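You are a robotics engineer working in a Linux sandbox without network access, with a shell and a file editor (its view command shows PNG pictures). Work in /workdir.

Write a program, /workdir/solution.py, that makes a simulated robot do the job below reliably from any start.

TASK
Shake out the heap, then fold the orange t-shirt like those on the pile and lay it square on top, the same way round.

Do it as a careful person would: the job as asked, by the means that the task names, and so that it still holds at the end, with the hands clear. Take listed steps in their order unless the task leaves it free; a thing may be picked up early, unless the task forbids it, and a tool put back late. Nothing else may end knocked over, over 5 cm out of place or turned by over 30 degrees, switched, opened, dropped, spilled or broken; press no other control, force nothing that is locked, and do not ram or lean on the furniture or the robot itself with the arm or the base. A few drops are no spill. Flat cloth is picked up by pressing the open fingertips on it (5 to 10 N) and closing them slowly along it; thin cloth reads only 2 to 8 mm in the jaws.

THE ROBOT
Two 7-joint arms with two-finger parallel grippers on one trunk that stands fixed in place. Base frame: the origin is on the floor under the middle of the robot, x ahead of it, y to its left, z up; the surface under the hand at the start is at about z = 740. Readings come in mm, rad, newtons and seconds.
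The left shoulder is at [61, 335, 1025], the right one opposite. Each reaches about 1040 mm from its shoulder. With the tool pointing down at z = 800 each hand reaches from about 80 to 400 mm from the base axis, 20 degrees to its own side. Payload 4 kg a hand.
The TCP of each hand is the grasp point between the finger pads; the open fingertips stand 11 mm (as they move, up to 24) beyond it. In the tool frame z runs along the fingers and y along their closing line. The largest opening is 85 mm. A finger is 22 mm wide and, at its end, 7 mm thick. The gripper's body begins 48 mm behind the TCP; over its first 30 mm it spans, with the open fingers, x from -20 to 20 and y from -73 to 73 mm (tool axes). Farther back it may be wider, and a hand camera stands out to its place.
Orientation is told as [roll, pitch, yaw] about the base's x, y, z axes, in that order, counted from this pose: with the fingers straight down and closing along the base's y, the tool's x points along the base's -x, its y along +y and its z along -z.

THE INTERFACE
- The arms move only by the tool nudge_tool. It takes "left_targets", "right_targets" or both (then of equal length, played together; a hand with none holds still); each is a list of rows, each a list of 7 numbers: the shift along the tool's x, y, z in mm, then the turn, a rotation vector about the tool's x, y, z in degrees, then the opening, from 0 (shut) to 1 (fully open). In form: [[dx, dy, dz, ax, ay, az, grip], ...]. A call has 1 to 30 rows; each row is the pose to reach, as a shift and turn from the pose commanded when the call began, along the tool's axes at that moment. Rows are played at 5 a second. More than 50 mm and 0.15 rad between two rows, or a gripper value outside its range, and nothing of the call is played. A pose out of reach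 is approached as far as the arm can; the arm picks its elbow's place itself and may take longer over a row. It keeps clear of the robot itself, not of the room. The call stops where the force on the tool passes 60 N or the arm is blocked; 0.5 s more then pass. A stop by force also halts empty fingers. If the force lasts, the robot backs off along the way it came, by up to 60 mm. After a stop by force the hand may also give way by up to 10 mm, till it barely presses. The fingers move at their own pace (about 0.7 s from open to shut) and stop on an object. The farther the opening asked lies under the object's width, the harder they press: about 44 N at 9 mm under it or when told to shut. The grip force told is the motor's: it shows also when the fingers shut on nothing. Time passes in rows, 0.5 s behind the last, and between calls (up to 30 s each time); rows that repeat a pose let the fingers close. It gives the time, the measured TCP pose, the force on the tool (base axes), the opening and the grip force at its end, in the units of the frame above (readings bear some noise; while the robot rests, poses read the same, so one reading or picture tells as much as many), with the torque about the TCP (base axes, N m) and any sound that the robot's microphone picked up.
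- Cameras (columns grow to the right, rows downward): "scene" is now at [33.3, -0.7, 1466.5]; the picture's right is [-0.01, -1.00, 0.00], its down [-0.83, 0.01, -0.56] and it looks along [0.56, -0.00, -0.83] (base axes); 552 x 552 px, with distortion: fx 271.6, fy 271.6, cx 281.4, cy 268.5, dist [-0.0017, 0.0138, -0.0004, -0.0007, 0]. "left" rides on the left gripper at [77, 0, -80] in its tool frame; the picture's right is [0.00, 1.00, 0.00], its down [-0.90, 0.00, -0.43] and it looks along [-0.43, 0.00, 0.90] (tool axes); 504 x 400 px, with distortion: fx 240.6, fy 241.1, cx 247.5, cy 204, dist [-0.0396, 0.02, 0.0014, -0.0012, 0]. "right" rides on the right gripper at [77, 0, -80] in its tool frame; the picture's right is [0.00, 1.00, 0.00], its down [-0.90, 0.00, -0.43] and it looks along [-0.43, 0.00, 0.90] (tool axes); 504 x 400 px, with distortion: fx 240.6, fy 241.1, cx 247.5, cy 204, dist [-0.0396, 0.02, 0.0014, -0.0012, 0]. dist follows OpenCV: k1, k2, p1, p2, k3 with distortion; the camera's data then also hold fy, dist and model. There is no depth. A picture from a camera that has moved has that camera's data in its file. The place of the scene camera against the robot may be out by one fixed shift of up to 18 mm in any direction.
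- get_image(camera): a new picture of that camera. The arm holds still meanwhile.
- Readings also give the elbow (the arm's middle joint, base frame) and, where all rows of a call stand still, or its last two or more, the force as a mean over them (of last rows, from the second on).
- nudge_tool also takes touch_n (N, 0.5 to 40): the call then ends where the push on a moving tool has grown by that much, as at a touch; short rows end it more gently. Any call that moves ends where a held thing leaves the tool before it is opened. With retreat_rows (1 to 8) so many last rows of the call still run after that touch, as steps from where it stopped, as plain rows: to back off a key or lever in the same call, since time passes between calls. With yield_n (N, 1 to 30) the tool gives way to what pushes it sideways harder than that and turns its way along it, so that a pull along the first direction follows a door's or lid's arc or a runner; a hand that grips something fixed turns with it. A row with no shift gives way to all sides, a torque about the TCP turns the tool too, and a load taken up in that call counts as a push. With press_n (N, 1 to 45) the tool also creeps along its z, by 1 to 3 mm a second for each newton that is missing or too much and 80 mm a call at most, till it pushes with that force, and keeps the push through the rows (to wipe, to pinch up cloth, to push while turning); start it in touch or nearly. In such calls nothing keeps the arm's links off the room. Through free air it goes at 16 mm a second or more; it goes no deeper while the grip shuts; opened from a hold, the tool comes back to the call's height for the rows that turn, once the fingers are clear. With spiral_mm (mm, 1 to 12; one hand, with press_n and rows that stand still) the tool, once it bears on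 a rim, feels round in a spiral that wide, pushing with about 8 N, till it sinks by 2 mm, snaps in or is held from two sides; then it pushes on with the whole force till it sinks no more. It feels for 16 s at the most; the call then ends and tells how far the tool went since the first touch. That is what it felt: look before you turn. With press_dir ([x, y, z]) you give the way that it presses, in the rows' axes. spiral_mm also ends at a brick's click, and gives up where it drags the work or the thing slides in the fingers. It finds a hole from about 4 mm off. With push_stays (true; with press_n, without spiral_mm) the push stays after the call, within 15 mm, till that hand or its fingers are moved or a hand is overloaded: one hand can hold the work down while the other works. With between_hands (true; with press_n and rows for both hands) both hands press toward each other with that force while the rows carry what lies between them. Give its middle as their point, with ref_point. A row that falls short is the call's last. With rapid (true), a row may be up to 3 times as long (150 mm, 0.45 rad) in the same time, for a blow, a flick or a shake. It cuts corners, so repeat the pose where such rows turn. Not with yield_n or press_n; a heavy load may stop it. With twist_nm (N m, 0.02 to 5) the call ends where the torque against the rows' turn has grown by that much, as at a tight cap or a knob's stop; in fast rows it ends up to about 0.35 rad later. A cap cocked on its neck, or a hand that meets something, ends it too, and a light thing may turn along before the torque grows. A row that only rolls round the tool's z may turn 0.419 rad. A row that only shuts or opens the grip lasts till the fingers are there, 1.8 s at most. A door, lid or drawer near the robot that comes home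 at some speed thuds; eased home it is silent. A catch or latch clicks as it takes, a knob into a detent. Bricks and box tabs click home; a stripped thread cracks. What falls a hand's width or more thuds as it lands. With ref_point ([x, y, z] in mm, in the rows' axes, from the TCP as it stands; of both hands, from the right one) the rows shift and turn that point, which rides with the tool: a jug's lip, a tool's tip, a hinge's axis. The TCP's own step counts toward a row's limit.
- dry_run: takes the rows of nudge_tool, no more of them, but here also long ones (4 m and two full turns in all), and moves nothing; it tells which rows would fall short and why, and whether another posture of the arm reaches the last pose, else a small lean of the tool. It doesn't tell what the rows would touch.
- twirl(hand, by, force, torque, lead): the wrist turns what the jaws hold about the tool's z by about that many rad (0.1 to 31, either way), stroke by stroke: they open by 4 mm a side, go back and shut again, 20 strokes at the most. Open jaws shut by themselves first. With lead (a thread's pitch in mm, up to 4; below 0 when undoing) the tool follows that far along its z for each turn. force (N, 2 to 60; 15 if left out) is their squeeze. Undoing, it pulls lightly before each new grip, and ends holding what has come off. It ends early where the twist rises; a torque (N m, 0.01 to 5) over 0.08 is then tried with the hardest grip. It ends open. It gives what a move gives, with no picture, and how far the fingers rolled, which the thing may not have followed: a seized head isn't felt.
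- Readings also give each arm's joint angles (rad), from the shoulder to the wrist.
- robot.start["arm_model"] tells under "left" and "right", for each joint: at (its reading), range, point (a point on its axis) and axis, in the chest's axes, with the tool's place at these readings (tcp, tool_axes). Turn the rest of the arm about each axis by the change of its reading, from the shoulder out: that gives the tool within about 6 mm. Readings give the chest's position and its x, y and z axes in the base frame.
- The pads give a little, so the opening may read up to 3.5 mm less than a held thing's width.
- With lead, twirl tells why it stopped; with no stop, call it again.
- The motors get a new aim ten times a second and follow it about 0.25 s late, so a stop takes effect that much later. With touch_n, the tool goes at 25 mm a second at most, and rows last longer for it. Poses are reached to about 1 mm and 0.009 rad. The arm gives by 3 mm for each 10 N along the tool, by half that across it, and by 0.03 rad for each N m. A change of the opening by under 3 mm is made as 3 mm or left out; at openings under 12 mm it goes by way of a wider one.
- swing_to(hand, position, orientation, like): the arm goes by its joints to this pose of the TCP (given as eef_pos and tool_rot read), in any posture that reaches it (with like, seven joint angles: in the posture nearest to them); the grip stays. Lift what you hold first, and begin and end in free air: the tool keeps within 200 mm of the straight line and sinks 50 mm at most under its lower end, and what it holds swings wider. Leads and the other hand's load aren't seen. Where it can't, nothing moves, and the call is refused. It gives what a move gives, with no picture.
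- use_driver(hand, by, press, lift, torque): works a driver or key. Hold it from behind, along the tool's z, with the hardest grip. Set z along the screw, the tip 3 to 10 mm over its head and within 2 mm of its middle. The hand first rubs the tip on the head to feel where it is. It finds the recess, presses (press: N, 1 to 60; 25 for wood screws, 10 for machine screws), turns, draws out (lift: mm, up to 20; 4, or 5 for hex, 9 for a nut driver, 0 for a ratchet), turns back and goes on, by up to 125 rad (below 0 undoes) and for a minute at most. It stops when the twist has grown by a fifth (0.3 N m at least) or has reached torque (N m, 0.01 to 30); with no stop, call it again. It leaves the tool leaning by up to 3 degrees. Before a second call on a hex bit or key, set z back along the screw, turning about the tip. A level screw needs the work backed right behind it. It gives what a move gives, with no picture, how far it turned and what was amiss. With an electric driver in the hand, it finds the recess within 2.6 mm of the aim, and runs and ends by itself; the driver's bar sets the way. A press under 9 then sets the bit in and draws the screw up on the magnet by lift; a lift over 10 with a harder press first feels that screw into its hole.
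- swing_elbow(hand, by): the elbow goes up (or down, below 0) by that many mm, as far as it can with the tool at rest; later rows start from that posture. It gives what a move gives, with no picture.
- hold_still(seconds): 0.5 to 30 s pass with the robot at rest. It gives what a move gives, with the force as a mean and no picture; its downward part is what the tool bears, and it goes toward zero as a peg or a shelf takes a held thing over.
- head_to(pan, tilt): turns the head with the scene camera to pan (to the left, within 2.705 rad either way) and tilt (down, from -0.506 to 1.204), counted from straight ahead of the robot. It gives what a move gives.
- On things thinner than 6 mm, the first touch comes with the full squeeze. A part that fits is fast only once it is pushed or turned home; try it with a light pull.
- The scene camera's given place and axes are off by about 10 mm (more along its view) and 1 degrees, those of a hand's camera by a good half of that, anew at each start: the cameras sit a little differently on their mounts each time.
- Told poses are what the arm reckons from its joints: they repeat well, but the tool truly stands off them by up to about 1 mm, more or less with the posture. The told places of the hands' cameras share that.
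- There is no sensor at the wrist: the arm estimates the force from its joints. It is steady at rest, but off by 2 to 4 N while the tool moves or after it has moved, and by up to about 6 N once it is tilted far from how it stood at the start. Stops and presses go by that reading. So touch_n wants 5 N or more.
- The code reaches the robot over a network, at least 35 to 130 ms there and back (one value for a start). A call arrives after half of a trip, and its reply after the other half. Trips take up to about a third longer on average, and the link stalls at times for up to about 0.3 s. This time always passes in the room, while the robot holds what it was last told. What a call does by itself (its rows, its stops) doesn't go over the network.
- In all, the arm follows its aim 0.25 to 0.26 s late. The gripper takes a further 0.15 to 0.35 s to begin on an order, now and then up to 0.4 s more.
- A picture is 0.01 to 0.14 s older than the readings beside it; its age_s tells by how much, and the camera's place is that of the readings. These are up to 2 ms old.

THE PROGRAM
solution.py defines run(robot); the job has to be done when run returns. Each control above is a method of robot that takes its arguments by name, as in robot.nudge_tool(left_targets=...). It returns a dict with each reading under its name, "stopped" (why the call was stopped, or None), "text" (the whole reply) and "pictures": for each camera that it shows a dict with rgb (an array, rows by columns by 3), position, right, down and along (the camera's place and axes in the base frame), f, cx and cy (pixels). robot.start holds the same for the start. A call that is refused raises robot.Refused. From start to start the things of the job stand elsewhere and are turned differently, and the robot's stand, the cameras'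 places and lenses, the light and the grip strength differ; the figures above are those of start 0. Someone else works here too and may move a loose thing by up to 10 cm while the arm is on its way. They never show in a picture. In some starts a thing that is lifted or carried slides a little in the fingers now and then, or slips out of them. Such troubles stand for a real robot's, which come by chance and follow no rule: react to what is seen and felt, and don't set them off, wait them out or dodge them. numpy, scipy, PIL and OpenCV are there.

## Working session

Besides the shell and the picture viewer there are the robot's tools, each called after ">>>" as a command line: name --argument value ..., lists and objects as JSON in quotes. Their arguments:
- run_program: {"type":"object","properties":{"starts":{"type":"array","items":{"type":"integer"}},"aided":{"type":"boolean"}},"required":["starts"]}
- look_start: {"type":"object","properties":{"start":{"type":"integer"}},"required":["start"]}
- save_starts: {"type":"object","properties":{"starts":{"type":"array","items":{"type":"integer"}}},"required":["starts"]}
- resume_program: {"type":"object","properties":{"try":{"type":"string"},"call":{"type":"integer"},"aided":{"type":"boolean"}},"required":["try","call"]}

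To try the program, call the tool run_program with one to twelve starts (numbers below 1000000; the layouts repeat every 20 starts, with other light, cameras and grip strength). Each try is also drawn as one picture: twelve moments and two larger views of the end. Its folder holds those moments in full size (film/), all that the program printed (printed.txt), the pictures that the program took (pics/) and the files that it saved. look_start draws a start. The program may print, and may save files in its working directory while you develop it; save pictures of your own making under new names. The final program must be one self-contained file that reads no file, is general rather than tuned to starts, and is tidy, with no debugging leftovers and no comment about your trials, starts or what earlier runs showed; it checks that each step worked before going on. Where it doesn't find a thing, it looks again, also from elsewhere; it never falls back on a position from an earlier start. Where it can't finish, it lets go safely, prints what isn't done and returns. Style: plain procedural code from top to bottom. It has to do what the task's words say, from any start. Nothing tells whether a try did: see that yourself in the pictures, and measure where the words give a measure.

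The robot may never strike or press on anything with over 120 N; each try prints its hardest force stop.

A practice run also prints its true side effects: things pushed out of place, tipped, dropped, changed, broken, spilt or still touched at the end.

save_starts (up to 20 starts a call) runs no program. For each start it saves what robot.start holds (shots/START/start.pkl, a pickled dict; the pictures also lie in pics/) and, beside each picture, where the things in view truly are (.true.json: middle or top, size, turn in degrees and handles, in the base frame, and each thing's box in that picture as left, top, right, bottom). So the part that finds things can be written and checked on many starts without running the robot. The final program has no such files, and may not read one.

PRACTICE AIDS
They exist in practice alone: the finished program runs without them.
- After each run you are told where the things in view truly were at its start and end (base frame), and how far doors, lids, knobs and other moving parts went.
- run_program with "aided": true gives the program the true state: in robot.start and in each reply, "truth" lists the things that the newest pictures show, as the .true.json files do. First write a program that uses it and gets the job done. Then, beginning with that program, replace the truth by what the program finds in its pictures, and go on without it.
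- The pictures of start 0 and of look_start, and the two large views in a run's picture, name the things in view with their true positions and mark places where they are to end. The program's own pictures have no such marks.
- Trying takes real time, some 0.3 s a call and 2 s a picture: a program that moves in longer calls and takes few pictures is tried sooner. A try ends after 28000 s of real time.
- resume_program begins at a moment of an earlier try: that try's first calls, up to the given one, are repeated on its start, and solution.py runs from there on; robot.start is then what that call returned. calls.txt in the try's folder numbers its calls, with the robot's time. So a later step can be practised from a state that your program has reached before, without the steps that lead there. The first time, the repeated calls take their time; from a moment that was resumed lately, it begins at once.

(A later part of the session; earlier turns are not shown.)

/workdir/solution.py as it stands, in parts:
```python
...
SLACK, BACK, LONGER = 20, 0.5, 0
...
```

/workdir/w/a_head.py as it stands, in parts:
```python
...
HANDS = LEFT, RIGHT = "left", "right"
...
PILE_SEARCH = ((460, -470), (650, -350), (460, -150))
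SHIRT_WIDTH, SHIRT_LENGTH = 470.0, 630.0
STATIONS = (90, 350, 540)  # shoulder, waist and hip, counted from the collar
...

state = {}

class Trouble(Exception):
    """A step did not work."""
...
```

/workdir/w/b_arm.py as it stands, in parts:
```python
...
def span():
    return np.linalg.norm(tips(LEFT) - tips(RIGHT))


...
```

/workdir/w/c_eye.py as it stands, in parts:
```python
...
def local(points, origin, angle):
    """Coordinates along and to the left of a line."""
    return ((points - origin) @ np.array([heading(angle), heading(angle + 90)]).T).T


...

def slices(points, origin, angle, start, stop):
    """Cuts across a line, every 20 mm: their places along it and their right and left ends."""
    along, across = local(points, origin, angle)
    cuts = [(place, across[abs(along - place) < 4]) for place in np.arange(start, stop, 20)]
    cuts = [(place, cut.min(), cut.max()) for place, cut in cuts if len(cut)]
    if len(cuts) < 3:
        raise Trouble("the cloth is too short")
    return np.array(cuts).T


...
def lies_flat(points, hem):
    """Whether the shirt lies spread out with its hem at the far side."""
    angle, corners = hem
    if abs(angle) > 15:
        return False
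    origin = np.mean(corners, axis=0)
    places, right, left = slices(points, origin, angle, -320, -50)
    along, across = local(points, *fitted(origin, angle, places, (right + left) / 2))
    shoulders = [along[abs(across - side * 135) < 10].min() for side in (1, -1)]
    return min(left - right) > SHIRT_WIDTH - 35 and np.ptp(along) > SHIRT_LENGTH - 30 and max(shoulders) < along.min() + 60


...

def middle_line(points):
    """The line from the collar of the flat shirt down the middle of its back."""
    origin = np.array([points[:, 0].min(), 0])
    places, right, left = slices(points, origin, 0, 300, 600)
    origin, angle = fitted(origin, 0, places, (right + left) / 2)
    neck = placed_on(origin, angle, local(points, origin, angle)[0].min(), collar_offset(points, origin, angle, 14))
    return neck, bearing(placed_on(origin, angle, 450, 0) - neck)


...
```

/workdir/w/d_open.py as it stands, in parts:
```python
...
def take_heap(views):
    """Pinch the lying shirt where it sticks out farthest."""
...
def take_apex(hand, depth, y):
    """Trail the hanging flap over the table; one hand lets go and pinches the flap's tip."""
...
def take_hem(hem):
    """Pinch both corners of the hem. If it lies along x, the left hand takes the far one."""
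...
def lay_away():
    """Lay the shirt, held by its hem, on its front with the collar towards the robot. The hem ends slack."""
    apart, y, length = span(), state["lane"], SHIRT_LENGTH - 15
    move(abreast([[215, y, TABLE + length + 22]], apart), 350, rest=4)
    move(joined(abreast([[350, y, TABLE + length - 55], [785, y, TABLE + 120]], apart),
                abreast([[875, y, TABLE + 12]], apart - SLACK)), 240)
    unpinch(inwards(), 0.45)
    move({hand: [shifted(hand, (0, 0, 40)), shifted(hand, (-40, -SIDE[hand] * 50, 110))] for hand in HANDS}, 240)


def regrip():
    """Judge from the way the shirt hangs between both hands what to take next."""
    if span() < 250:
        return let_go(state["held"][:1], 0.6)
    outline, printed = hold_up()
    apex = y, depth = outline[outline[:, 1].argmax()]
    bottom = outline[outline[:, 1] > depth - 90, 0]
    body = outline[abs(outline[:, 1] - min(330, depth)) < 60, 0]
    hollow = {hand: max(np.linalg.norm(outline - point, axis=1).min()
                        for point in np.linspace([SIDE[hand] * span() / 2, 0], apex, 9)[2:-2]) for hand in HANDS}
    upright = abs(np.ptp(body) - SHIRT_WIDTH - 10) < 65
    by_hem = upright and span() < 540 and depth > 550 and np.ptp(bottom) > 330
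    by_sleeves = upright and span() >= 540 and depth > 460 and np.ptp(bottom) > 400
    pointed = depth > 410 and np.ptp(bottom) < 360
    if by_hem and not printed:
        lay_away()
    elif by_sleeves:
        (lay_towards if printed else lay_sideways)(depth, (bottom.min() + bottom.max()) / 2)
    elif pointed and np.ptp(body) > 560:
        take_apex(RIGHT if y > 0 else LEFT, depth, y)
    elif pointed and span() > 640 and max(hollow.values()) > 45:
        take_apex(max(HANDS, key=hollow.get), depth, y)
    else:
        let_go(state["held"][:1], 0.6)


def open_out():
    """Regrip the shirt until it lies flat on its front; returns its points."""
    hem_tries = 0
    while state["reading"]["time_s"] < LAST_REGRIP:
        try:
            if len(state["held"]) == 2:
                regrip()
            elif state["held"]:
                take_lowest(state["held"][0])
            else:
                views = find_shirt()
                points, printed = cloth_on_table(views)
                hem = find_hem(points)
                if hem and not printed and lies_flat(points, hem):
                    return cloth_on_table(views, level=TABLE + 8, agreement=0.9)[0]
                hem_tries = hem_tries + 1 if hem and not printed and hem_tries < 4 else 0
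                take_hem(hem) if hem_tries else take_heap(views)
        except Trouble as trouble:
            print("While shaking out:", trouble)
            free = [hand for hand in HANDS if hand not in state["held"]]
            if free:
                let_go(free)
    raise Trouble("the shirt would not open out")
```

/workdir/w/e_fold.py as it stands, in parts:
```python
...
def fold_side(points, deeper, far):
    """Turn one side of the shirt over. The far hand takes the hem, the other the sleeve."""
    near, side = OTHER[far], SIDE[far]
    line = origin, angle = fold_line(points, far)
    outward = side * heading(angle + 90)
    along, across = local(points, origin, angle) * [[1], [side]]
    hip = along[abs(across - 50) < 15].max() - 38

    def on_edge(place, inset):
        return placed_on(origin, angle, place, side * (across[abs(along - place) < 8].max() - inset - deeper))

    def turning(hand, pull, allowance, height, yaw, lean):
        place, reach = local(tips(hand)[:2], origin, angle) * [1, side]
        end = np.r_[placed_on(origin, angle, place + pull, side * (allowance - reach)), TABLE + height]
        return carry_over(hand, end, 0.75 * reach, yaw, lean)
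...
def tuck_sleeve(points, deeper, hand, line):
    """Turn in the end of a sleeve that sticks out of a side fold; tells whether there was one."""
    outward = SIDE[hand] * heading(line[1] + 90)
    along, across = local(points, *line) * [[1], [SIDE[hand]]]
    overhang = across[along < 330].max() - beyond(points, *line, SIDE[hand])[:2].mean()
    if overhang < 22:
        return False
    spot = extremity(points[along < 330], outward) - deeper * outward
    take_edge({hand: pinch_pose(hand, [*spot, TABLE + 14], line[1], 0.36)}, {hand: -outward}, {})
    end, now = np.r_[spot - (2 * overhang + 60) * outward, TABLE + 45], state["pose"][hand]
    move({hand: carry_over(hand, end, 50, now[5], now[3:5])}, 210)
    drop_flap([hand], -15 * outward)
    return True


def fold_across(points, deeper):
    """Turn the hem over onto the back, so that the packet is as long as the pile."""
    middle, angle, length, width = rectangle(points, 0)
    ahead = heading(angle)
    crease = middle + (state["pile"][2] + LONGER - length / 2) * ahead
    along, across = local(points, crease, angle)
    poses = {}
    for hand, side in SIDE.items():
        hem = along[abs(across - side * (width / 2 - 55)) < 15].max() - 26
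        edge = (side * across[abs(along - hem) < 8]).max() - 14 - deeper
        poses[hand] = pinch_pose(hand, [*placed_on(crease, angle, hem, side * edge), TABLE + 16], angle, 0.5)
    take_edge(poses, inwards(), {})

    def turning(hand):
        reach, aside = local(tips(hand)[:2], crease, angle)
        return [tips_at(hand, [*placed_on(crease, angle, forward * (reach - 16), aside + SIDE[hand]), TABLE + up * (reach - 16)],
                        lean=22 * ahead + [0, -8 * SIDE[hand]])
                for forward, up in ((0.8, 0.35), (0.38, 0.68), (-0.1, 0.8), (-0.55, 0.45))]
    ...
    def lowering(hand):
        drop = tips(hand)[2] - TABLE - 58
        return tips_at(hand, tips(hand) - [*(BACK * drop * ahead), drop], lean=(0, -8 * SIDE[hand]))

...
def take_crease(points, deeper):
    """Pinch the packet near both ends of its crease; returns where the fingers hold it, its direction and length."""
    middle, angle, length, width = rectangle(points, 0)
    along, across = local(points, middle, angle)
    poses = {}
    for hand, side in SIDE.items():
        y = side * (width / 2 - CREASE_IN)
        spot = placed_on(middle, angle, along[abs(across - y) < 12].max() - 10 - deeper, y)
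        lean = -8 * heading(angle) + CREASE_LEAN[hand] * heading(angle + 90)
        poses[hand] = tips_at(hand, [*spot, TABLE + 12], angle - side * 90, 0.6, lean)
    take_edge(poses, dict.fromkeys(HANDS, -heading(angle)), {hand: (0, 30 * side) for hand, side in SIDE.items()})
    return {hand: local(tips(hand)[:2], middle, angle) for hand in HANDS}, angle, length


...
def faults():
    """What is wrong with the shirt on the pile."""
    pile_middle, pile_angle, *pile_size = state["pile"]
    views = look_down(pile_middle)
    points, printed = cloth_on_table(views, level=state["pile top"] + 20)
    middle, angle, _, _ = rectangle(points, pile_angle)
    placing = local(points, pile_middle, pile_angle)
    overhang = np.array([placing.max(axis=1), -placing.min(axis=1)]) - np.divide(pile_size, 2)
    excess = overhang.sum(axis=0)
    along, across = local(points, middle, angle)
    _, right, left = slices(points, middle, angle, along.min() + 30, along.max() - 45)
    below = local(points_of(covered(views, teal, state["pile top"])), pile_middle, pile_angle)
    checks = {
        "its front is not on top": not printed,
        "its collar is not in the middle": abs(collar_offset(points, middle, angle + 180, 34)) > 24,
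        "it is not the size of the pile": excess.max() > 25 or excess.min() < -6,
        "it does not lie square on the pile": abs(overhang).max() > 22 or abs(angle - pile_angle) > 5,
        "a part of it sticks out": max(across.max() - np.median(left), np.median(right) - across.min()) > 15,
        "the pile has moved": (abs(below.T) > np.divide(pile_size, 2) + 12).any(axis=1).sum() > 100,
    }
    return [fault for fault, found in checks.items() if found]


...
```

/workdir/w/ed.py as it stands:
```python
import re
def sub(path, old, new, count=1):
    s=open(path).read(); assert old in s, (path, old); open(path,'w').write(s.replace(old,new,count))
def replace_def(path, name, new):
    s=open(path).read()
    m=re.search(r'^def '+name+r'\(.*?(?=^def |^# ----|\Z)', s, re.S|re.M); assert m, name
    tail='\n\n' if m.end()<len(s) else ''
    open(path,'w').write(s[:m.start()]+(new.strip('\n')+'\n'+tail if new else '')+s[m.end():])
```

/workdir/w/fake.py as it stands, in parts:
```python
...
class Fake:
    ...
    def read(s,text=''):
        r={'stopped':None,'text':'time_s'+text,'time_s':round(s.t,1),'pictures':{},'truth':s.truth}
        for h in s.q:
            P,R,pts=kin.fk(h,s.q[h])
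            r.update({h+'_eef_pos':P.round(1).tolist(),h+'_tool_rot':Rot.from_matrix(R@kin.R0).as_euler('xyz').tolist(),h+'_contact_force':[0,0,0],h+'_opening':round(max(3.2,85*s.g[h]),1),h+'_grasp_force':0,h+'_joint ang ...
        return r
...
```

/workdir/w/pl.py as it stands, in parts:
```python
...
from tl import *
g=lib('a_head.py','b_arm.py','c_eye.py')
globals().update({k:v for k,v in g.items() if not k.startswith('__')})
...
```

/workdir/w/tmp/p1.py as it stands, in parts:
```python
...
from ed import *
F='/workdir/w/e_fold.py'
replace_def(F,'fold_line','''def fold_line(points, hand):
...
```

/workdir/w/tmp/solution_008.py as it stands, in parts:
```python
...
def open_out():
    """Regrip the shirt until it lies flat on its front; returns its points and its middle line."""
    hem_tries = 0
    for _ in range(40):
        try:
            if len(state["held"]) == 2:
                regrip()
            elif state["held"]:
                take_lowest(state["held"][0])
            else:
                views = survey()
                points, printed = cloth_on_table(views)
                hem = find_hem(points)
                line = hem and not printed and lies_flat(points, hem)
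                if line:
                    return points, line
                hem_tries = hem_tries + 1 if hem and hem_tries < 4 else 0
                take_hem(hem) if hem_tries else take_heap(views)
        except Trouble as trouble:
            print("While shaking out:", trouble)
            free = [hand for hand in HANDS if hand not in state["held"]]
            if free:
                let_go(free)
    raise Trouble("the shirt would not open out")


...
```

View /workdir/w/tmp/o.png

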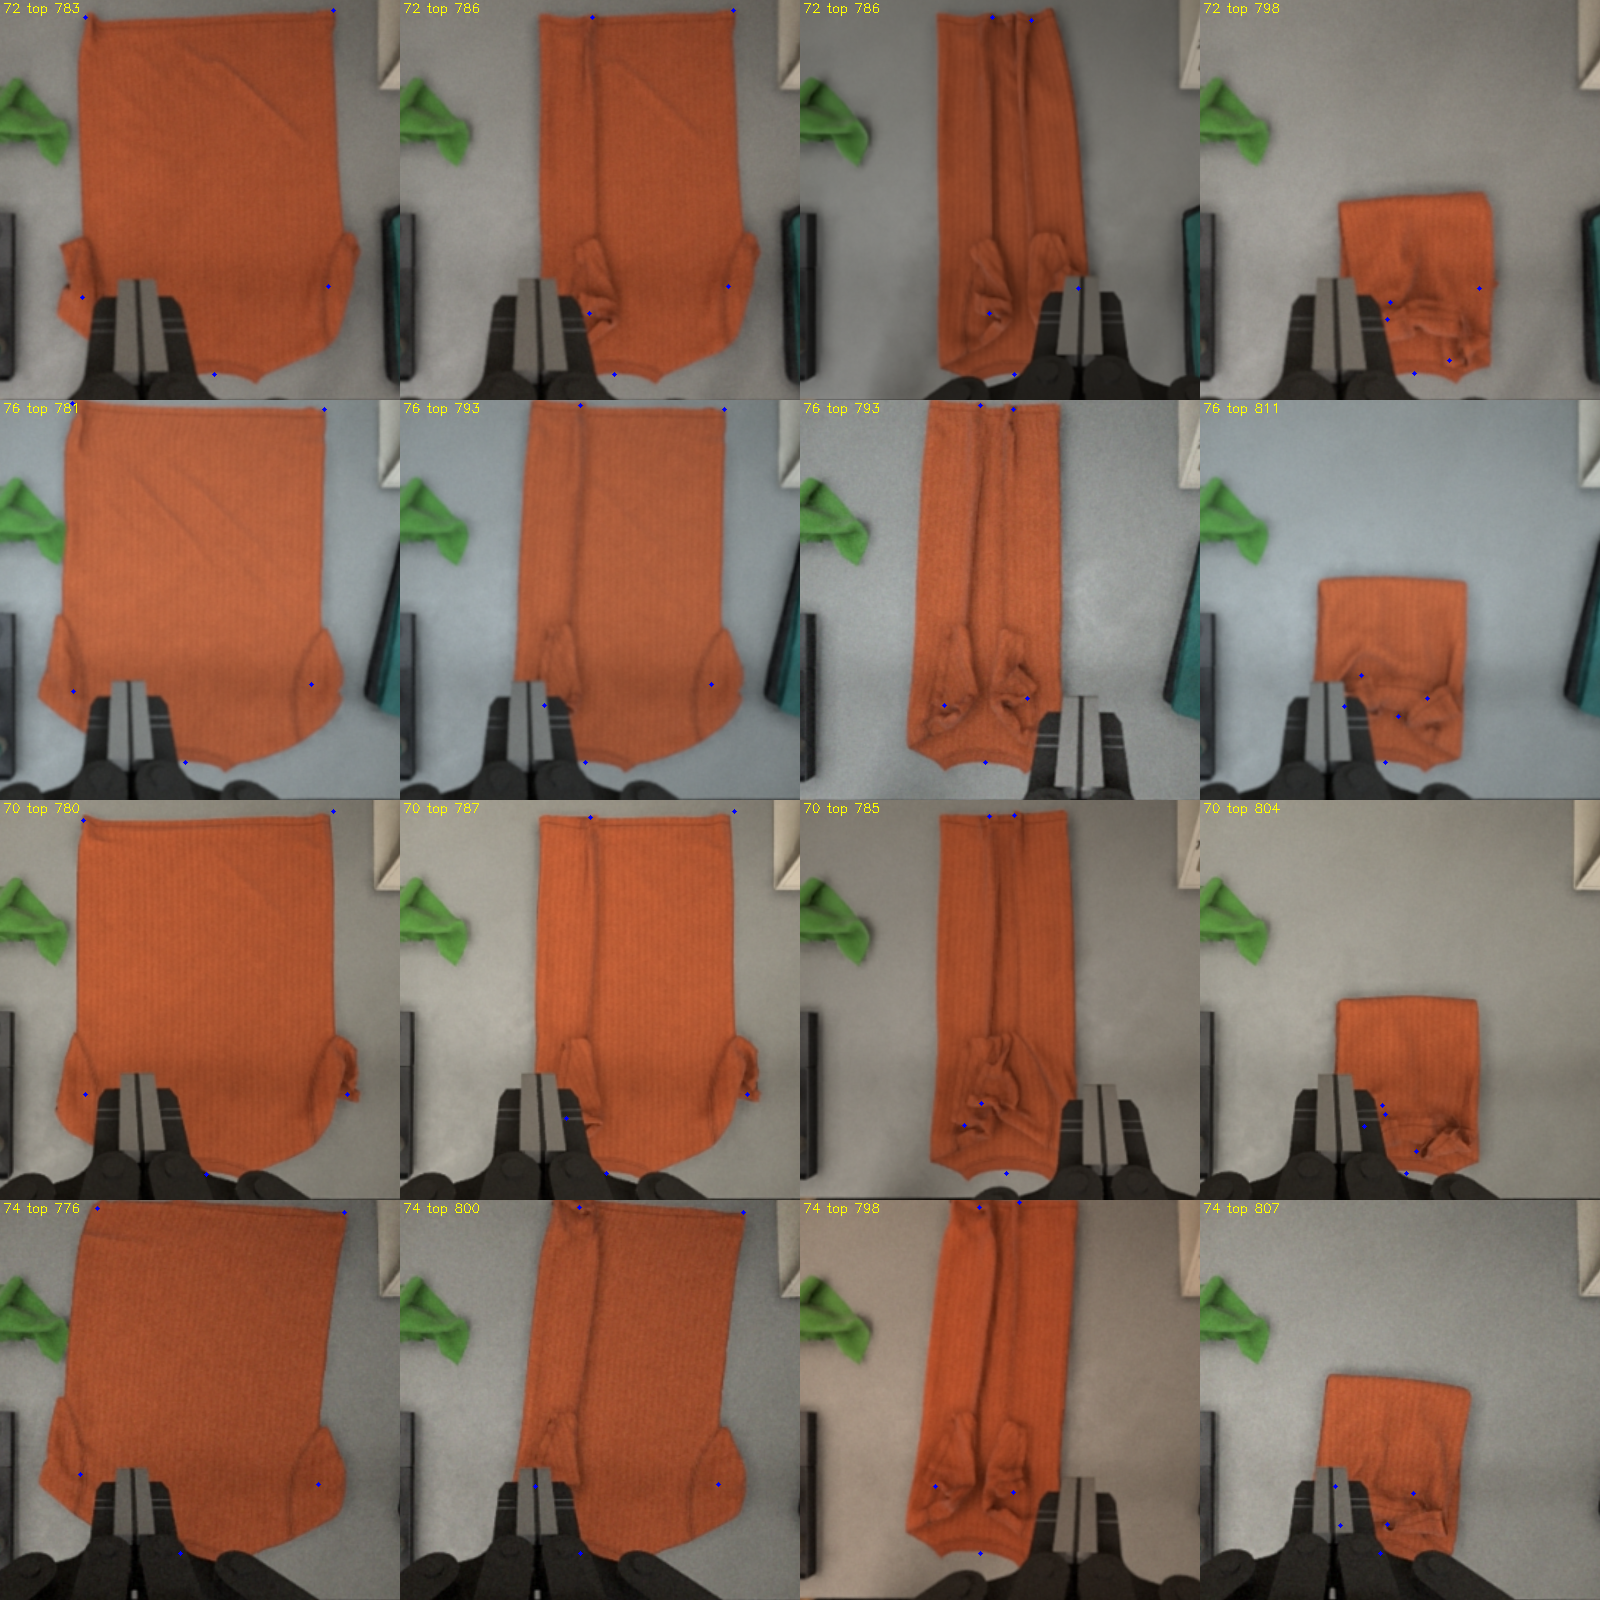

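```bash
cd /workdir/w; python3 - <<'E'
from ed import *
s=open('a_head.py').read()
a=s.index('SHIRT_WIDTH, SHIRT_LENGTH'); b=s.index('state = {}')
s=s[:a]+'''SHIRT_WIDTH, SHIRT_LENGTH, COLLAR_WIDTH = 470.0, 630.0, 145.0  # the length runs from hem to shoulder
STATIONS = (90, 350, 540)  # shoulder, waist and hip, counted from the collar
SLEEVE = 170  # where a sleeve is pinched, counted from the collar
WIDER, LONGER = 18, 6  # the packet's size over the pile's, at its collar and down its middle
TAPER = 2.0  # how each folded side converges towards the hem
CREASE_IN = 54  # how far from the packet's sides its crease is pinched
CREASE_LEAN, LAY_LEAN = {LEFT: -52, RIGHT: -18}, {LEFT: -58, RIGHT: -8}  # along y, so that both arms reach the pile
CROOKED = 24  # by how much a fold may miss its place
LAST_ROUND, LAST_REGRIP = 880, 1100  # seconds after which no new attempt or grip is begun

'''+s[b:]
open('a_head.py','w').write(s)
sub('d_open.py','apart - SLACK','apart - 32')
sub('e_fold.py','BACK * drop * ahead','0.4 * drop * ahead')
sub('d_open.py','''    pointed = depth > 410 and np.ptp(bottom) < 360
''','''    pointed = depth > 340 and np.ptp(bottom) < 360
    diagonal = pointed and span() > 640 and np.ptp(body) <= 560
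''')
sub('d_open.py','''    elif pointed and np.ptp(body) > 560:
        take_apex(RIGHT if y > 0 else LEFT, depth, y)
    elif pointed and span() > 640 and max(hollow.values()) > 45:
        take_apex(max(HANDS, key=hollow.get), depth, y)
''','''    elif diagonal and max(hollow.values()) > 18:  # the apex is a sleeve and the hollow its armpit
        take_apex(max(HANDS, key=hollow.get), depth, y)
    elif diagonal or (pointed and np.ptp(body) > 560):  # the apex is a corner of the hem
        take_apex(RIGHT if y > 0 else LEFT, depth, y)
''')
sub('d_open.py','if hem and not printed and hem_tries < 4','if hem and hem_tries < 4')
sub('d_open.py','''                take_hem(hem) if hem_tries else take_heap(views)
''','''                if hem_tries:
                    take_hem(hem)
                else:
                    take_heap(views)
''')
sub('c_eye.py','def slices(','''def edge_at(values, places, place, band):
    """The largest value of the points that lie within a band about a place."""
    inside = abs(places - place) < band
    if not inside.any():
        raise Trouble("a part of the cloth is not where it should be")
    return values[inside].max()


def slices(''')
sub('c_eye.py','[along[abs(across - side * 135) < 10].min() for side in (1, -1)]','[-edge_at(-along, across, side * 135, 10) for side in (1, -1)]')
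sub('c_eye.py','def middle_line(','''def collar_width(points, origin, angle):
    """The distance between the two peaks of the collar, at the cloth's front end."""
    along, across = local(points, origin, angle)
    peaks = [(side * across > 15) & (along > edge_at(along, across, side * 115, 100) - 3) for side in (1, -1)]
    return np.ptp([across[peak].mean() for peak in peaks])


def middle_line(''')
sub('e_fold.py','along[abs(across - 50) < 15].max() - 38','edge_at(along, across, 50, 15) - 38')
sub('e_fold.py','across[abs(along - place) < 8].max() - inset','edge_at(across, along, place, 8) - inset')
sub('e_fold.py','across[along < 330].max() - beyond','edge_at(across, along, 0, 330) - beyond')
sub('e_fold.py','along[abs(across - side * (width / 2 - 55)) < 15].max() - 26','edge_at(along, across, side * (width / 2 - 55), 15) - 26')
sub('e_fold.py','(side * across[abs(along - hem) < 8]).max() - 14','edge_at(side * across, along, hem, 8) - 14')
sub('e_fold.py','along[abs(across - y) < 12].max() - 10','edge_at(along, across, y, 12) - 10')
sub('e_fold.py','''        "it is not the size of the pile"''','''        "its collar is crumpled": collar_width(points, middle, angle) < 0.85 * COLLAR_WIDTH,
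        "it is not the size of the pile"''')
E
./mk a_head.py b_arm.py c_eye.py d_open.py e_fold.py; awk 'length>128{print FILENAME": "FNR": "length}' ../solution.py; python3 -m pyflakes ../solution.py 2>&1 | head; wc ../solution.py; sed -n '/^def regrip/,/^def lying/p' ../solution.py
```

```text
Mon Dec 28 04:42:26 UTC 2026
../solution.py: 615: 134
../solution.py: 721: 130
../solution.py: 740: 136
../solution.py: 741: 139
../solution.py: 835: 133
../solution.py: 924: 129
../solution.py: 988: 141
../solution.py: 1027: 138
python3.13: No module named pyflakes
 1058  6507 49499 ../solution.py
def regrip():
    """Judge from the way the shirt hangs between both hands what to take next."""
    if span() < 250:
        return let_go(state["held"][:1], 0.6)
    outline, printed = hold_up()
    apex = y, depth = outline[outline[:, 1].argmax()]
    bottom = outline[outline[:, 1] > depth - 90, 0]
    body = outline[abs(outline[:, 1] - min(330, depth)) < 60, 0]
    hollow = {hand: max(np.linalg.norm(outline - point, axis=1).min()
                        for point in np.linspace([SIDE[hand] * span() / 2, 0], apex, 9)[2:-2]) for hand in HANDS}
    upright = abs(np.ptp(body) - SHIRT_WIDTH - 10) < 65
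    by_hem = upright and span() < 540 and depth > 550 and np.ptp(bottom) > 330
    by_sleeves = upright and span() >= 540 and depth > 460 and np.ptp(bottom) > 400
    pointed = depth > 340 and np.ptp(bottom) < 360
    diagonal = pointed and span() > 640 and np.ptp(body) <= 560
    if by_hem and not printed:
        lay_away()
    elif by_sleeves:
        (lay_towards if printed else lay_sideways)(depth, (bottom.min() + bottom.max()) / 2)
    elif diagonal and max(hollow.values()) > 18:  # the apex is a sleeve and the hollow its armpit
        take_apex(max(HANDS, key=hollow.get), depth, y)
    elif diagonal or (pointed and np.ptp(body) > 560):  # the apex is a corner of the hem
        take_apex(RIGHT if y > 0 else LEFT, depth, y)
    else:
        let_go(state["held"][:1], 0.6)


def open_out():
    """Regrip the shirt until it lies flat on its front; returns its points."""
    hem_tries = 0
    while state["reading"]["time_s"] < LAST_REGRIP:
        try:
            if len(state["held"]) == 2:
                regrip()
            elif state["held"]:
                take_lowest(state["held"][0])
            else:
                views = find_shirt()
                points, printed = cloth_on_table(views)
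                hem = find_hem(points)
                if hem and not printed and lies_flat(points, hem):
                    return cloth_on_table(views, level=TABLE + 8, agreement=0.9)[0]
                hem_tries = hem_tries + 1 if hem and hem_tries < 4 else 0
                if hem_tries:
                    take_hem(hem)
                else:
                    take_heap(views)
        except Trouble as trouble:
            print("While shaking out:", trouble)
            free = [hand for hand in HANDS if hand not in state["held"]]
            if free:
                let_go(free)
    raise Trouble("the shirt would not open out")


# ---------------------------------------------------------------- folding

def lying():
```

```bash
cd /workdir; wc -l solution.py; ls w/*.py; ls runs | tail -5; sed -n 1,330p solution.py
```

```text
1058 solution.py
w/a_head.py
w/b_arm.py
w/c_eye.py
w/cam.py
w/d_open.py
w/dev.py
w/e1.py
w/e2.py
w/e3.py
w/e4.py
w/e5.py
w/e_fold.py
w/ed.py
w/fake.py
w/keys.py
w/kin.py
w/lib0.py
w/lib1.py
w/lib2.py
w/pl.py
w/seq.py
w/sheet.py
w/t1.py
w/t2.py
w/t3.py
w/t4.py
w/tl.py
w/v1.py
014_start72
014_start73
014_start74
014_start76
014_start78
"""Shake out a heaped t-shirt, fold it like those on the pile and lay it on top of them.

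Lengths are in mm and angles in degrees, in the robot's base frame. A hand's pose is the vector
[x, y, z, lean towards x, lean towards y, yaw, opening]; at yaw 0 the fingers close along y and
the hand's camera is on the far side. Cloth on the table is handled as an array of the xy points
that it covers.
"""
import cv2
import numpy as np
from scipy.ndimage import binary_fill_holes
from scipy.optimize import least_squares
from scipy.spatial.transform import Rotation

HANDS = LEFT, RIGHT = "left", "right"
CAMERAS = (LEFT, RIGHT, "scene")
SIDE = {LEFT: 1, RIGHT: -1}
OTHER = {LEFT: RIGHT, RIGHT: LEFT}
SHOULDER = {hand: np.array([61.0, 335.0 * SIDE[hand], 1025.0]) for hand in HANDS}
UPPER_ARM, FOREARM, HAND_LENGTH, JAW_TRAVEL = 421.0, 314.0, 310.0, 42.5
FINGERS_DOWN = np.diag([-1.0, 1.0, -1.0])
TABLE = 740.0
CELL, MAP_CORNER, MAP_SIZE = 2.0, np.array([120.0, -800.0]), (440, 730)
PILE_SEARCH = ((460, -470), (650, -350), (460, -150))
SHIRT_WIDTH, SHIRT_LENGTH, COLLAR_WIDTH = 470.0, 630.0, 145.0  # the length runs from hem to shoulder
STATIONS = (90, 350, 540)  # shoulder, waist and hip, counted from the collar
SLEEVE = 170  # where a sleeve is pinched, counted from the collar
WIDER, LONGER = 18, 6  # the packet's size over the pile's, at its collar and down its middle
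TAPER = 2.0  # how each folded side converges towards the hem
CREASE_IN = 54  # how far from the packet's sides its crease is pinched
CREASE_LEAN, LAY_LEAN = {LEFT: -52, RIGHT: -18}, {LEFT: -58, RIGHT: -8}  # along y, so that both arms reach the pile
CROOKED = 24  # by how much a fold may miss its place
LAST_ROUND, LAST_REGRIP = 880, 1100  # seconds after which no new attempt or grip is begun

state = {}


class Trouble(Exception):
    """A step did not work."""


class Missed(Trouble):
    """A pinch caught no cloth, or lost it."""


def unit(vector):
    vector = np.asarray(vector, float)
    return vector / max(np.linalg.norm(vector), 1e-9)


def heading(angle):
    return np.array([np.cos(np.radians(angle)), np.sin(np.radians(angle))])


def bearing(vector):
    return np.degrees(np.arctan2(vector[1], vector[0]))


def wrap(angle, period=360):
    return (angle + period / 2) % period - period / 2

# ---------------------------------------------------------------- arms

def tool_axes(pose):
    lean = Rotation.from_rotvec([pose[4], -pose[3], 0], degrees=True)
    return (lean * Rotation.from_euler("z", pose[5] + 180, degrees=True)).as_matrix() @ FINGERS_DOWN


def measured(hand):
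    """The pose that the arm reports, without the opening."""
    reading = state["reading"]
    axes = Rotation.from_euler("xyz", reading[hand + "_tool_rot"]).as_matrix() @ FINGERS_DOWN
    lean = np.degrees(np.arccos(np.clip(-axes[2, 2], -1, 1))) * unit(axes[:2, 2])
    upright = Rotation.from_rotvec([-lean[1], lean[0], 0], degrees=True).as_matrix() @ axes
    if hand in state["pose"]:
        about = state["pose"][hand][5]
    else:
        about = -SIDE[hand] * (35 + np.degrees(reading[hand + "_joint angles"][6]))
    return np.array([*reading[hand + "_eef_pos"], *lean, about + wrap(bearing(upright[:, 0]) - about)])


def azimuth(hand, point):
    return bearing(np.asarray(point[:2]) - SHOULDER[hand][:2])


def lean_range(hand, point):
    """The least and the most that the tool may lean away from its shoulder at a point."""
    leans = np.arange(-40.0, 100.0)
    out = np.linalg.norm(point[:2] - SHOULDER[hand][:2]) - HAND_LENGTH * np.sin(np.radians(leans))
    up = point[2] - SHOULDER[hand][2] + HAND_LENGTH * np.cos(np.radians(leans))
    span = np.hypot(out, up)
    at_wrist = np.arccos(np.clip((span ** 2 + FOREARM ** 2 - UPPER_ARM ** 2) / (2 * span * FOREARM), -1, 1))
    wrist_bend = np.degrees(np.arctan2(up, out) - at_wrist) + 90 - leans
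    excess = np.max([span - 705, 262 - span, 5 * (wrist_bend - 106), 0 * span], axis=0)
    good = leans[excess <= excess.min()]
    return good[0], good[-1]


def within_reach(hand, pose):
    """The pose with its lean changed as little as the arm's reach demands."""
    outward = heading(azimuth(hand, pose))
    lean = pose[3:5] @ outward
    pose = pose.copy()
    pose[3:5] += (np.clip(lean, *lean_range(hand, pose[:3])) - lean) * outward
    return pose


def pose_at(hand, point, yaw=None, grip=None, lean=(0, 0)):
    """A reachable pose at a point; yaw and opening stay as they are unless given."""
    now = state["pose"][hand]
    pose = np.array([*point, *lean, now[5] if yaw is None else yaw, now[6] if grip is None else grip], float)
    return within_reach(hand, pose)


def shifted(hand, by=(0, 0, 0), grip=None):
    now = state["pose"][hand]
    return pose_at(hand, now[:3] + by, grip=grip, lean=now[3:5])


def tip_offset(pose):
    """From the TCP to where the fingers would touch a level surface."""
    axes = tool_axes(pose)
    beyond = 24.5 - 13.5 * pose[6] ** 2.2
    edge = -np.clip(axes[2, 0] * 3, -1, 1) * 11 * axes[:, 0]
    return beyond * axes[:, 2] + edge - [0, 0, abs(axes[2, 1]) * (JAW_TRAVEL * pose[6] + 5)]


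def tips(hand):
    return state["pose"][hand][:3] + tip_offset(state["pose"][hand])


def tips_at(hand, point, yaw=None, grip=None, lean=(0, 0)):
    """A reachable pose that has the fingertips, not the TCP, at a point."""
    pose = pose_at(hand, point, yaw, grip, lean)
    pose[:3] -= tip_offset(pose)
    return pose


def span():
    return np.linalg.norm(tips(LEFT) - tips(RIGHT))


def abreast(stops, apart, angle=0):
    """Ways that keep the hands side by side while the point between them visits the stops."""
    return {hand: [tips_at(hand, np.add(stop, [*(SIDE[hand] * apart / 2 * heading(angle + 90)), 0]), angle) for stop in stops]
            for hand in HANDS}


def joined(*ways):
    return {hand: [pose for way in ways for pose in way[hand]] for hand in ways[0]}


def send(rows, **options):
    """Play rows of poses (hand -> list) and return why the arms stopped early, if they did."""
    stopped = None
    for first in range(0, len(next(iter(rows.values()))), 30):
        targets = {}
        for hand, poses in rows.items():
            start = state["pose"][hand]
            back = tool_axes(start).T
            targets[hand + "_targets"] = [
                np.r_[back @ (pose[:3] - start[:3]), Rotation.from_matrix(back @ tool_axes(pose)).as_rotvec(degrees=True),
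                      np.clip(pose[6], 0, 1)].tolist() for pose in poses[first:first + 30]]
        reading = state["reading"] = state["robot"].nudge_tool(**targets, **options)
        stopped = reading["stopped"] or ("out of reach" if "out of reach" in reading["text"] else None)
        for hand, poses in rows.items():
            known = 6 if stopped else 3
            state["pose"][hand] = np.r_[measured(hand)[:known], poses[first:first + 30][-1][known:]]
        state["held"] = [hand for hand in state["held"] if reading[hand + "_opening"] > 0.7]
        if stopped:
            break
    return stopped


def play(ways, speed, rest=0, **options):
    """Move the hands together through their waypoints (hand -> pose or list of poses)."""
    ways = {hand: np.vstack([state["pose"][hand], way]) for hand, way in ways.items()}
    step = speed / 5
    turn = 7.5 if step <= 48 else 14
    rows = {hand: [] for hand in ways}
    for leg in range(len(next(iter(ways.values()))) - 1):
        fine, effort = {}, 0
        for hand, way in ways.items():
            line = np.linspace(way[leg], way[leg + 1], 21)
            fine[hand] = np.array([line[0]] + [within_reach(hand, pose) for pose in line[1:-1]] + [line[-1]])
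            change = np.diff(fine[hand], axis=0)
            rotation = np.linalg.norm(change[:, 3:5], axis=1) + np.abs(change[:, 5])
            effort = np.maximum(effort, np.maximum(np.linalg.norm(change[:, :3], axis=1) / step, rotation / turn))
        clock = np.r_[0, np.cumsum(effort + 1e-6)]
        ticks = np.linspace(0, clock[-1], int(np.ceil(clock[-1])) + 1)[1:]
        for hand in ways:
            rows[hand] += list(np.array([np.interp(ticks, clock, column) for column in fine[hand].T]).T)
    if step > 48:
        options["rapid"] = True
    return send({hand: poses + poses[-1:] * rest for hand, poses in rows.items()}, **options)


def move(ways, speed=500, rest=0):
    """Like play, but the hands must arrive and still hold what they held."""
    held = list(state["held"])
    stopped = play(ways, speed, rest)
    if stopped == "out of reach":
        goals = {hand: np.atleast_2d(way)[-1] for hand, way in ways.items()}
        play(goals, speed, rest)
        if all(np.linalg.norm(goal[:3] - state["pose"][hand][:3]) < 30 for hand, goal in goals.items()):
            stopped = None
    if state["held"] != held:
        raise Missed("the shirt slipped out of the fingers")
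    if stopped:
        raise Trouble(f"an arm was stopped: {stopped}")


def swing(hand, pose):
    """Go to a pose by the joints, into the posture with the elbow up."""
    direction = np.radians(azimuth(hand, pose))
    like = [-SIDE[hand] * direction, 0.3, 0, 1.5, 0, 1.3, -SIDE[hand] * (np.radians(pose[5]) - direction)]
    orientation = Rotation.from_matrix(tool_axes(pose) @ FINGERS_DOWN).as_euler("xyz")
    state["reading"] = state["robot"].swing_to(hand=hand, position=pose[:3].tolist(), orientation=orientation.tolist(),
                                               like=[float(angle) for angle in like])
    state["pose"][hand] = pose
    state["pose"][hand] = np.r_[measured(hand), state["reading"][hand + "_opening"] / (2 * JAW_TRAVEL)]


def unwind(hand):
    """Bring an empty arm back into its working posture if its elbow has wandered."""
    if abs(state["reading"][hand + "_joint angles"][2]) > 0.55:
        try:
            swing(hand, state["pose"][hand])
        except state["robot"].Refused:
            print(f"The {hand} arm keeps its posture.")


def pinch_pose(hand, point, yaw, width, lean=0):
    """Open fingertips at a point, both equally low: the tool leans only across their closing line."""
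    choices = sorted(((other, turn) for other in range(-60, 61, 2) for turn in range(-30, 31, 10)),
                     key=lambda choice: abs(choice[0] - lean) + 0.6 * abs(choice[1]))
    poses = (tips_at(hand, point, yaw + turn, width, other * heading(yaw + turn)) for other, turn in choices)
    return next((pose for pose in poses if abs(pose[3:5] @ heading(pose[5] + 90)) < 0.3), tips_at(hand, point, yaw, width))


def rub(anchors, opening):
    """Press the fingertips down and change their opening. The finger that an anchor points to stays put."""
    rows = {}
    for hand, anchor in anchors.items():
        start = state["pose"][hand]
        closing, change = heading(start[5] + 90), opening - start[6]
        travel = np.r_[np.copysign(JAW_TRAVEL, closing @ anchor) * -change * closing, 0, 0, 0, 0, change]
        rows[hand] = [start + share * travel for share in (0, 0, 0, 0, 0, 0.25, 0.5, 0.75, 1, 1)]
    down = unit(sum(-tool_axes(state["pose"][hand])[2] for hand in anchors))
    send(rows, press_n=7, press_dir=down.tolist())


def pinch(poses, anchors):
    """Come down on the cloth and gather it between the fingertips."""
    move({hand: [within_reach(hand, pose + [0, 0, height, 0, 0, 0, 0]) for height in (85, 40, 14)] + [pose]
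          for hand, pose in poses.items()})
    rub(anchors, 0)
    state["held"] += [hand for hand in poses if 0.7 < state["reading"][hand + "_opening"]]
    if not set(poses) <= set(state["held"]):
        raise Missed("a pinch caught no cloth")


def take_edge(poses, anchors, detours):
    """Pinch, coming from above by way of points that lie to the side by the detours."""
    move({hand: pose + [*detours.get(hand, (0, 0)), 170, 0, 0, 0, 0] for hand, pose in poses.items()})
    pinch(poses, anchors)


def unpinch(anchors, opening):
    """Open the fingers on the cloth, which draws the pleat between them flat again."""
    state["held"] = []
    rub(anchors, opening)


def inwards():
    """For each hand, the level direction towards the other."""
    return {hand: unit((tips(OTHER[hand]) - tips(hand))[:2]) for hand in HANDS}


def let_go(hands, opening=0.5):
    state["held"] = [hand for hand in state["held"] if hand not in hands]
    send({hand: [np.r_[state["pose"][hand][:6], opening]] for hand in hands})


# ---------------------------------------------------------------- cameras

def labelled(view, camera):
    return dict(view, camera=camera, opening=state["reading"].get(camera + "_opening", 0))


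def picture(camera):
    return labelled(state["robot"].get_image(camera=camera)["pictures"][camera], camera)


def placed(view, fix=None):
    """Place and axes of a view's camera, corrected for the way it sits on its mount."""
    fix = state["mount"][view["camera"]] if fix is None else fix
    axes = np.array([view["right"], view["down"], view["along"]], float)
    return view["position"] + fix[:3] @ axes, Rotation.from_rotvec(fix[3:], degrees=True).as_matrix() @ axes


def sampled(view, image, points):
    """What an image from a view shows at a grid of points in space."""
    origin, axes = placed(view)
    local = ((points - origin) @ axes.T).astype(np.float32)
    x, y = np.moveaxis(local[..., :2] / np.maximum(local[..., 2:], 1e-3), -1, 0).clip(-1.7, 1.7)
    k1, k2, p1, p2, k3 = map(float, view["dist"])
    r2 = x * x + y * y
    scale = 1 + r2 * (k1 + r2 * (k2 + r2 * k3))
    columns = view["f"] * (x * scale + 2 * p1 * x * y + p2 * (r2 + 2 * x * x)) + view["cx"]
    rows = view["fy"] * (y * scale + 2 * p2 * x * y + p1 * (r2 + 2 * y * y)) + view["cy"]
    return cv2.remap(image, np.float32(columns), np.float32(rows), cv2.INTER_LINEAR)


def map_xy(cells):
    """Table coordinates of (column, row) cells of the map."""
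    return MAP_CORNER + CELL * np.asarray(cells, float)


def from_above(view, image, level):
    """An image from a view as a map of the table at a level: columns run along x, rows along y."""
    cells = np.stack(np.meshgrid(np.arange(MAP_SIZE[0]), np.arange(MAP_SIZE[1])), -1)
    return sampled(view, image, np.dstack([map_xy(cells), np.full(cells.shape[:2], level)]))


def unhidden(view):
    """The part of a picture that the camera's own gripper cannot hide."""
    free = np.ones(view["rgb"].shape[:2], np.uint8)
    if view["camera"] in HANDS:
        half = 0.12 + 0.0046 * view["opening"]
        outline = np.array([[-half, 0.06], [half, 0.06], [half + 0.1, 0.28], [half + 0.24, 0.28], [1.2, 0.72], [1.2, 1.2]])
```

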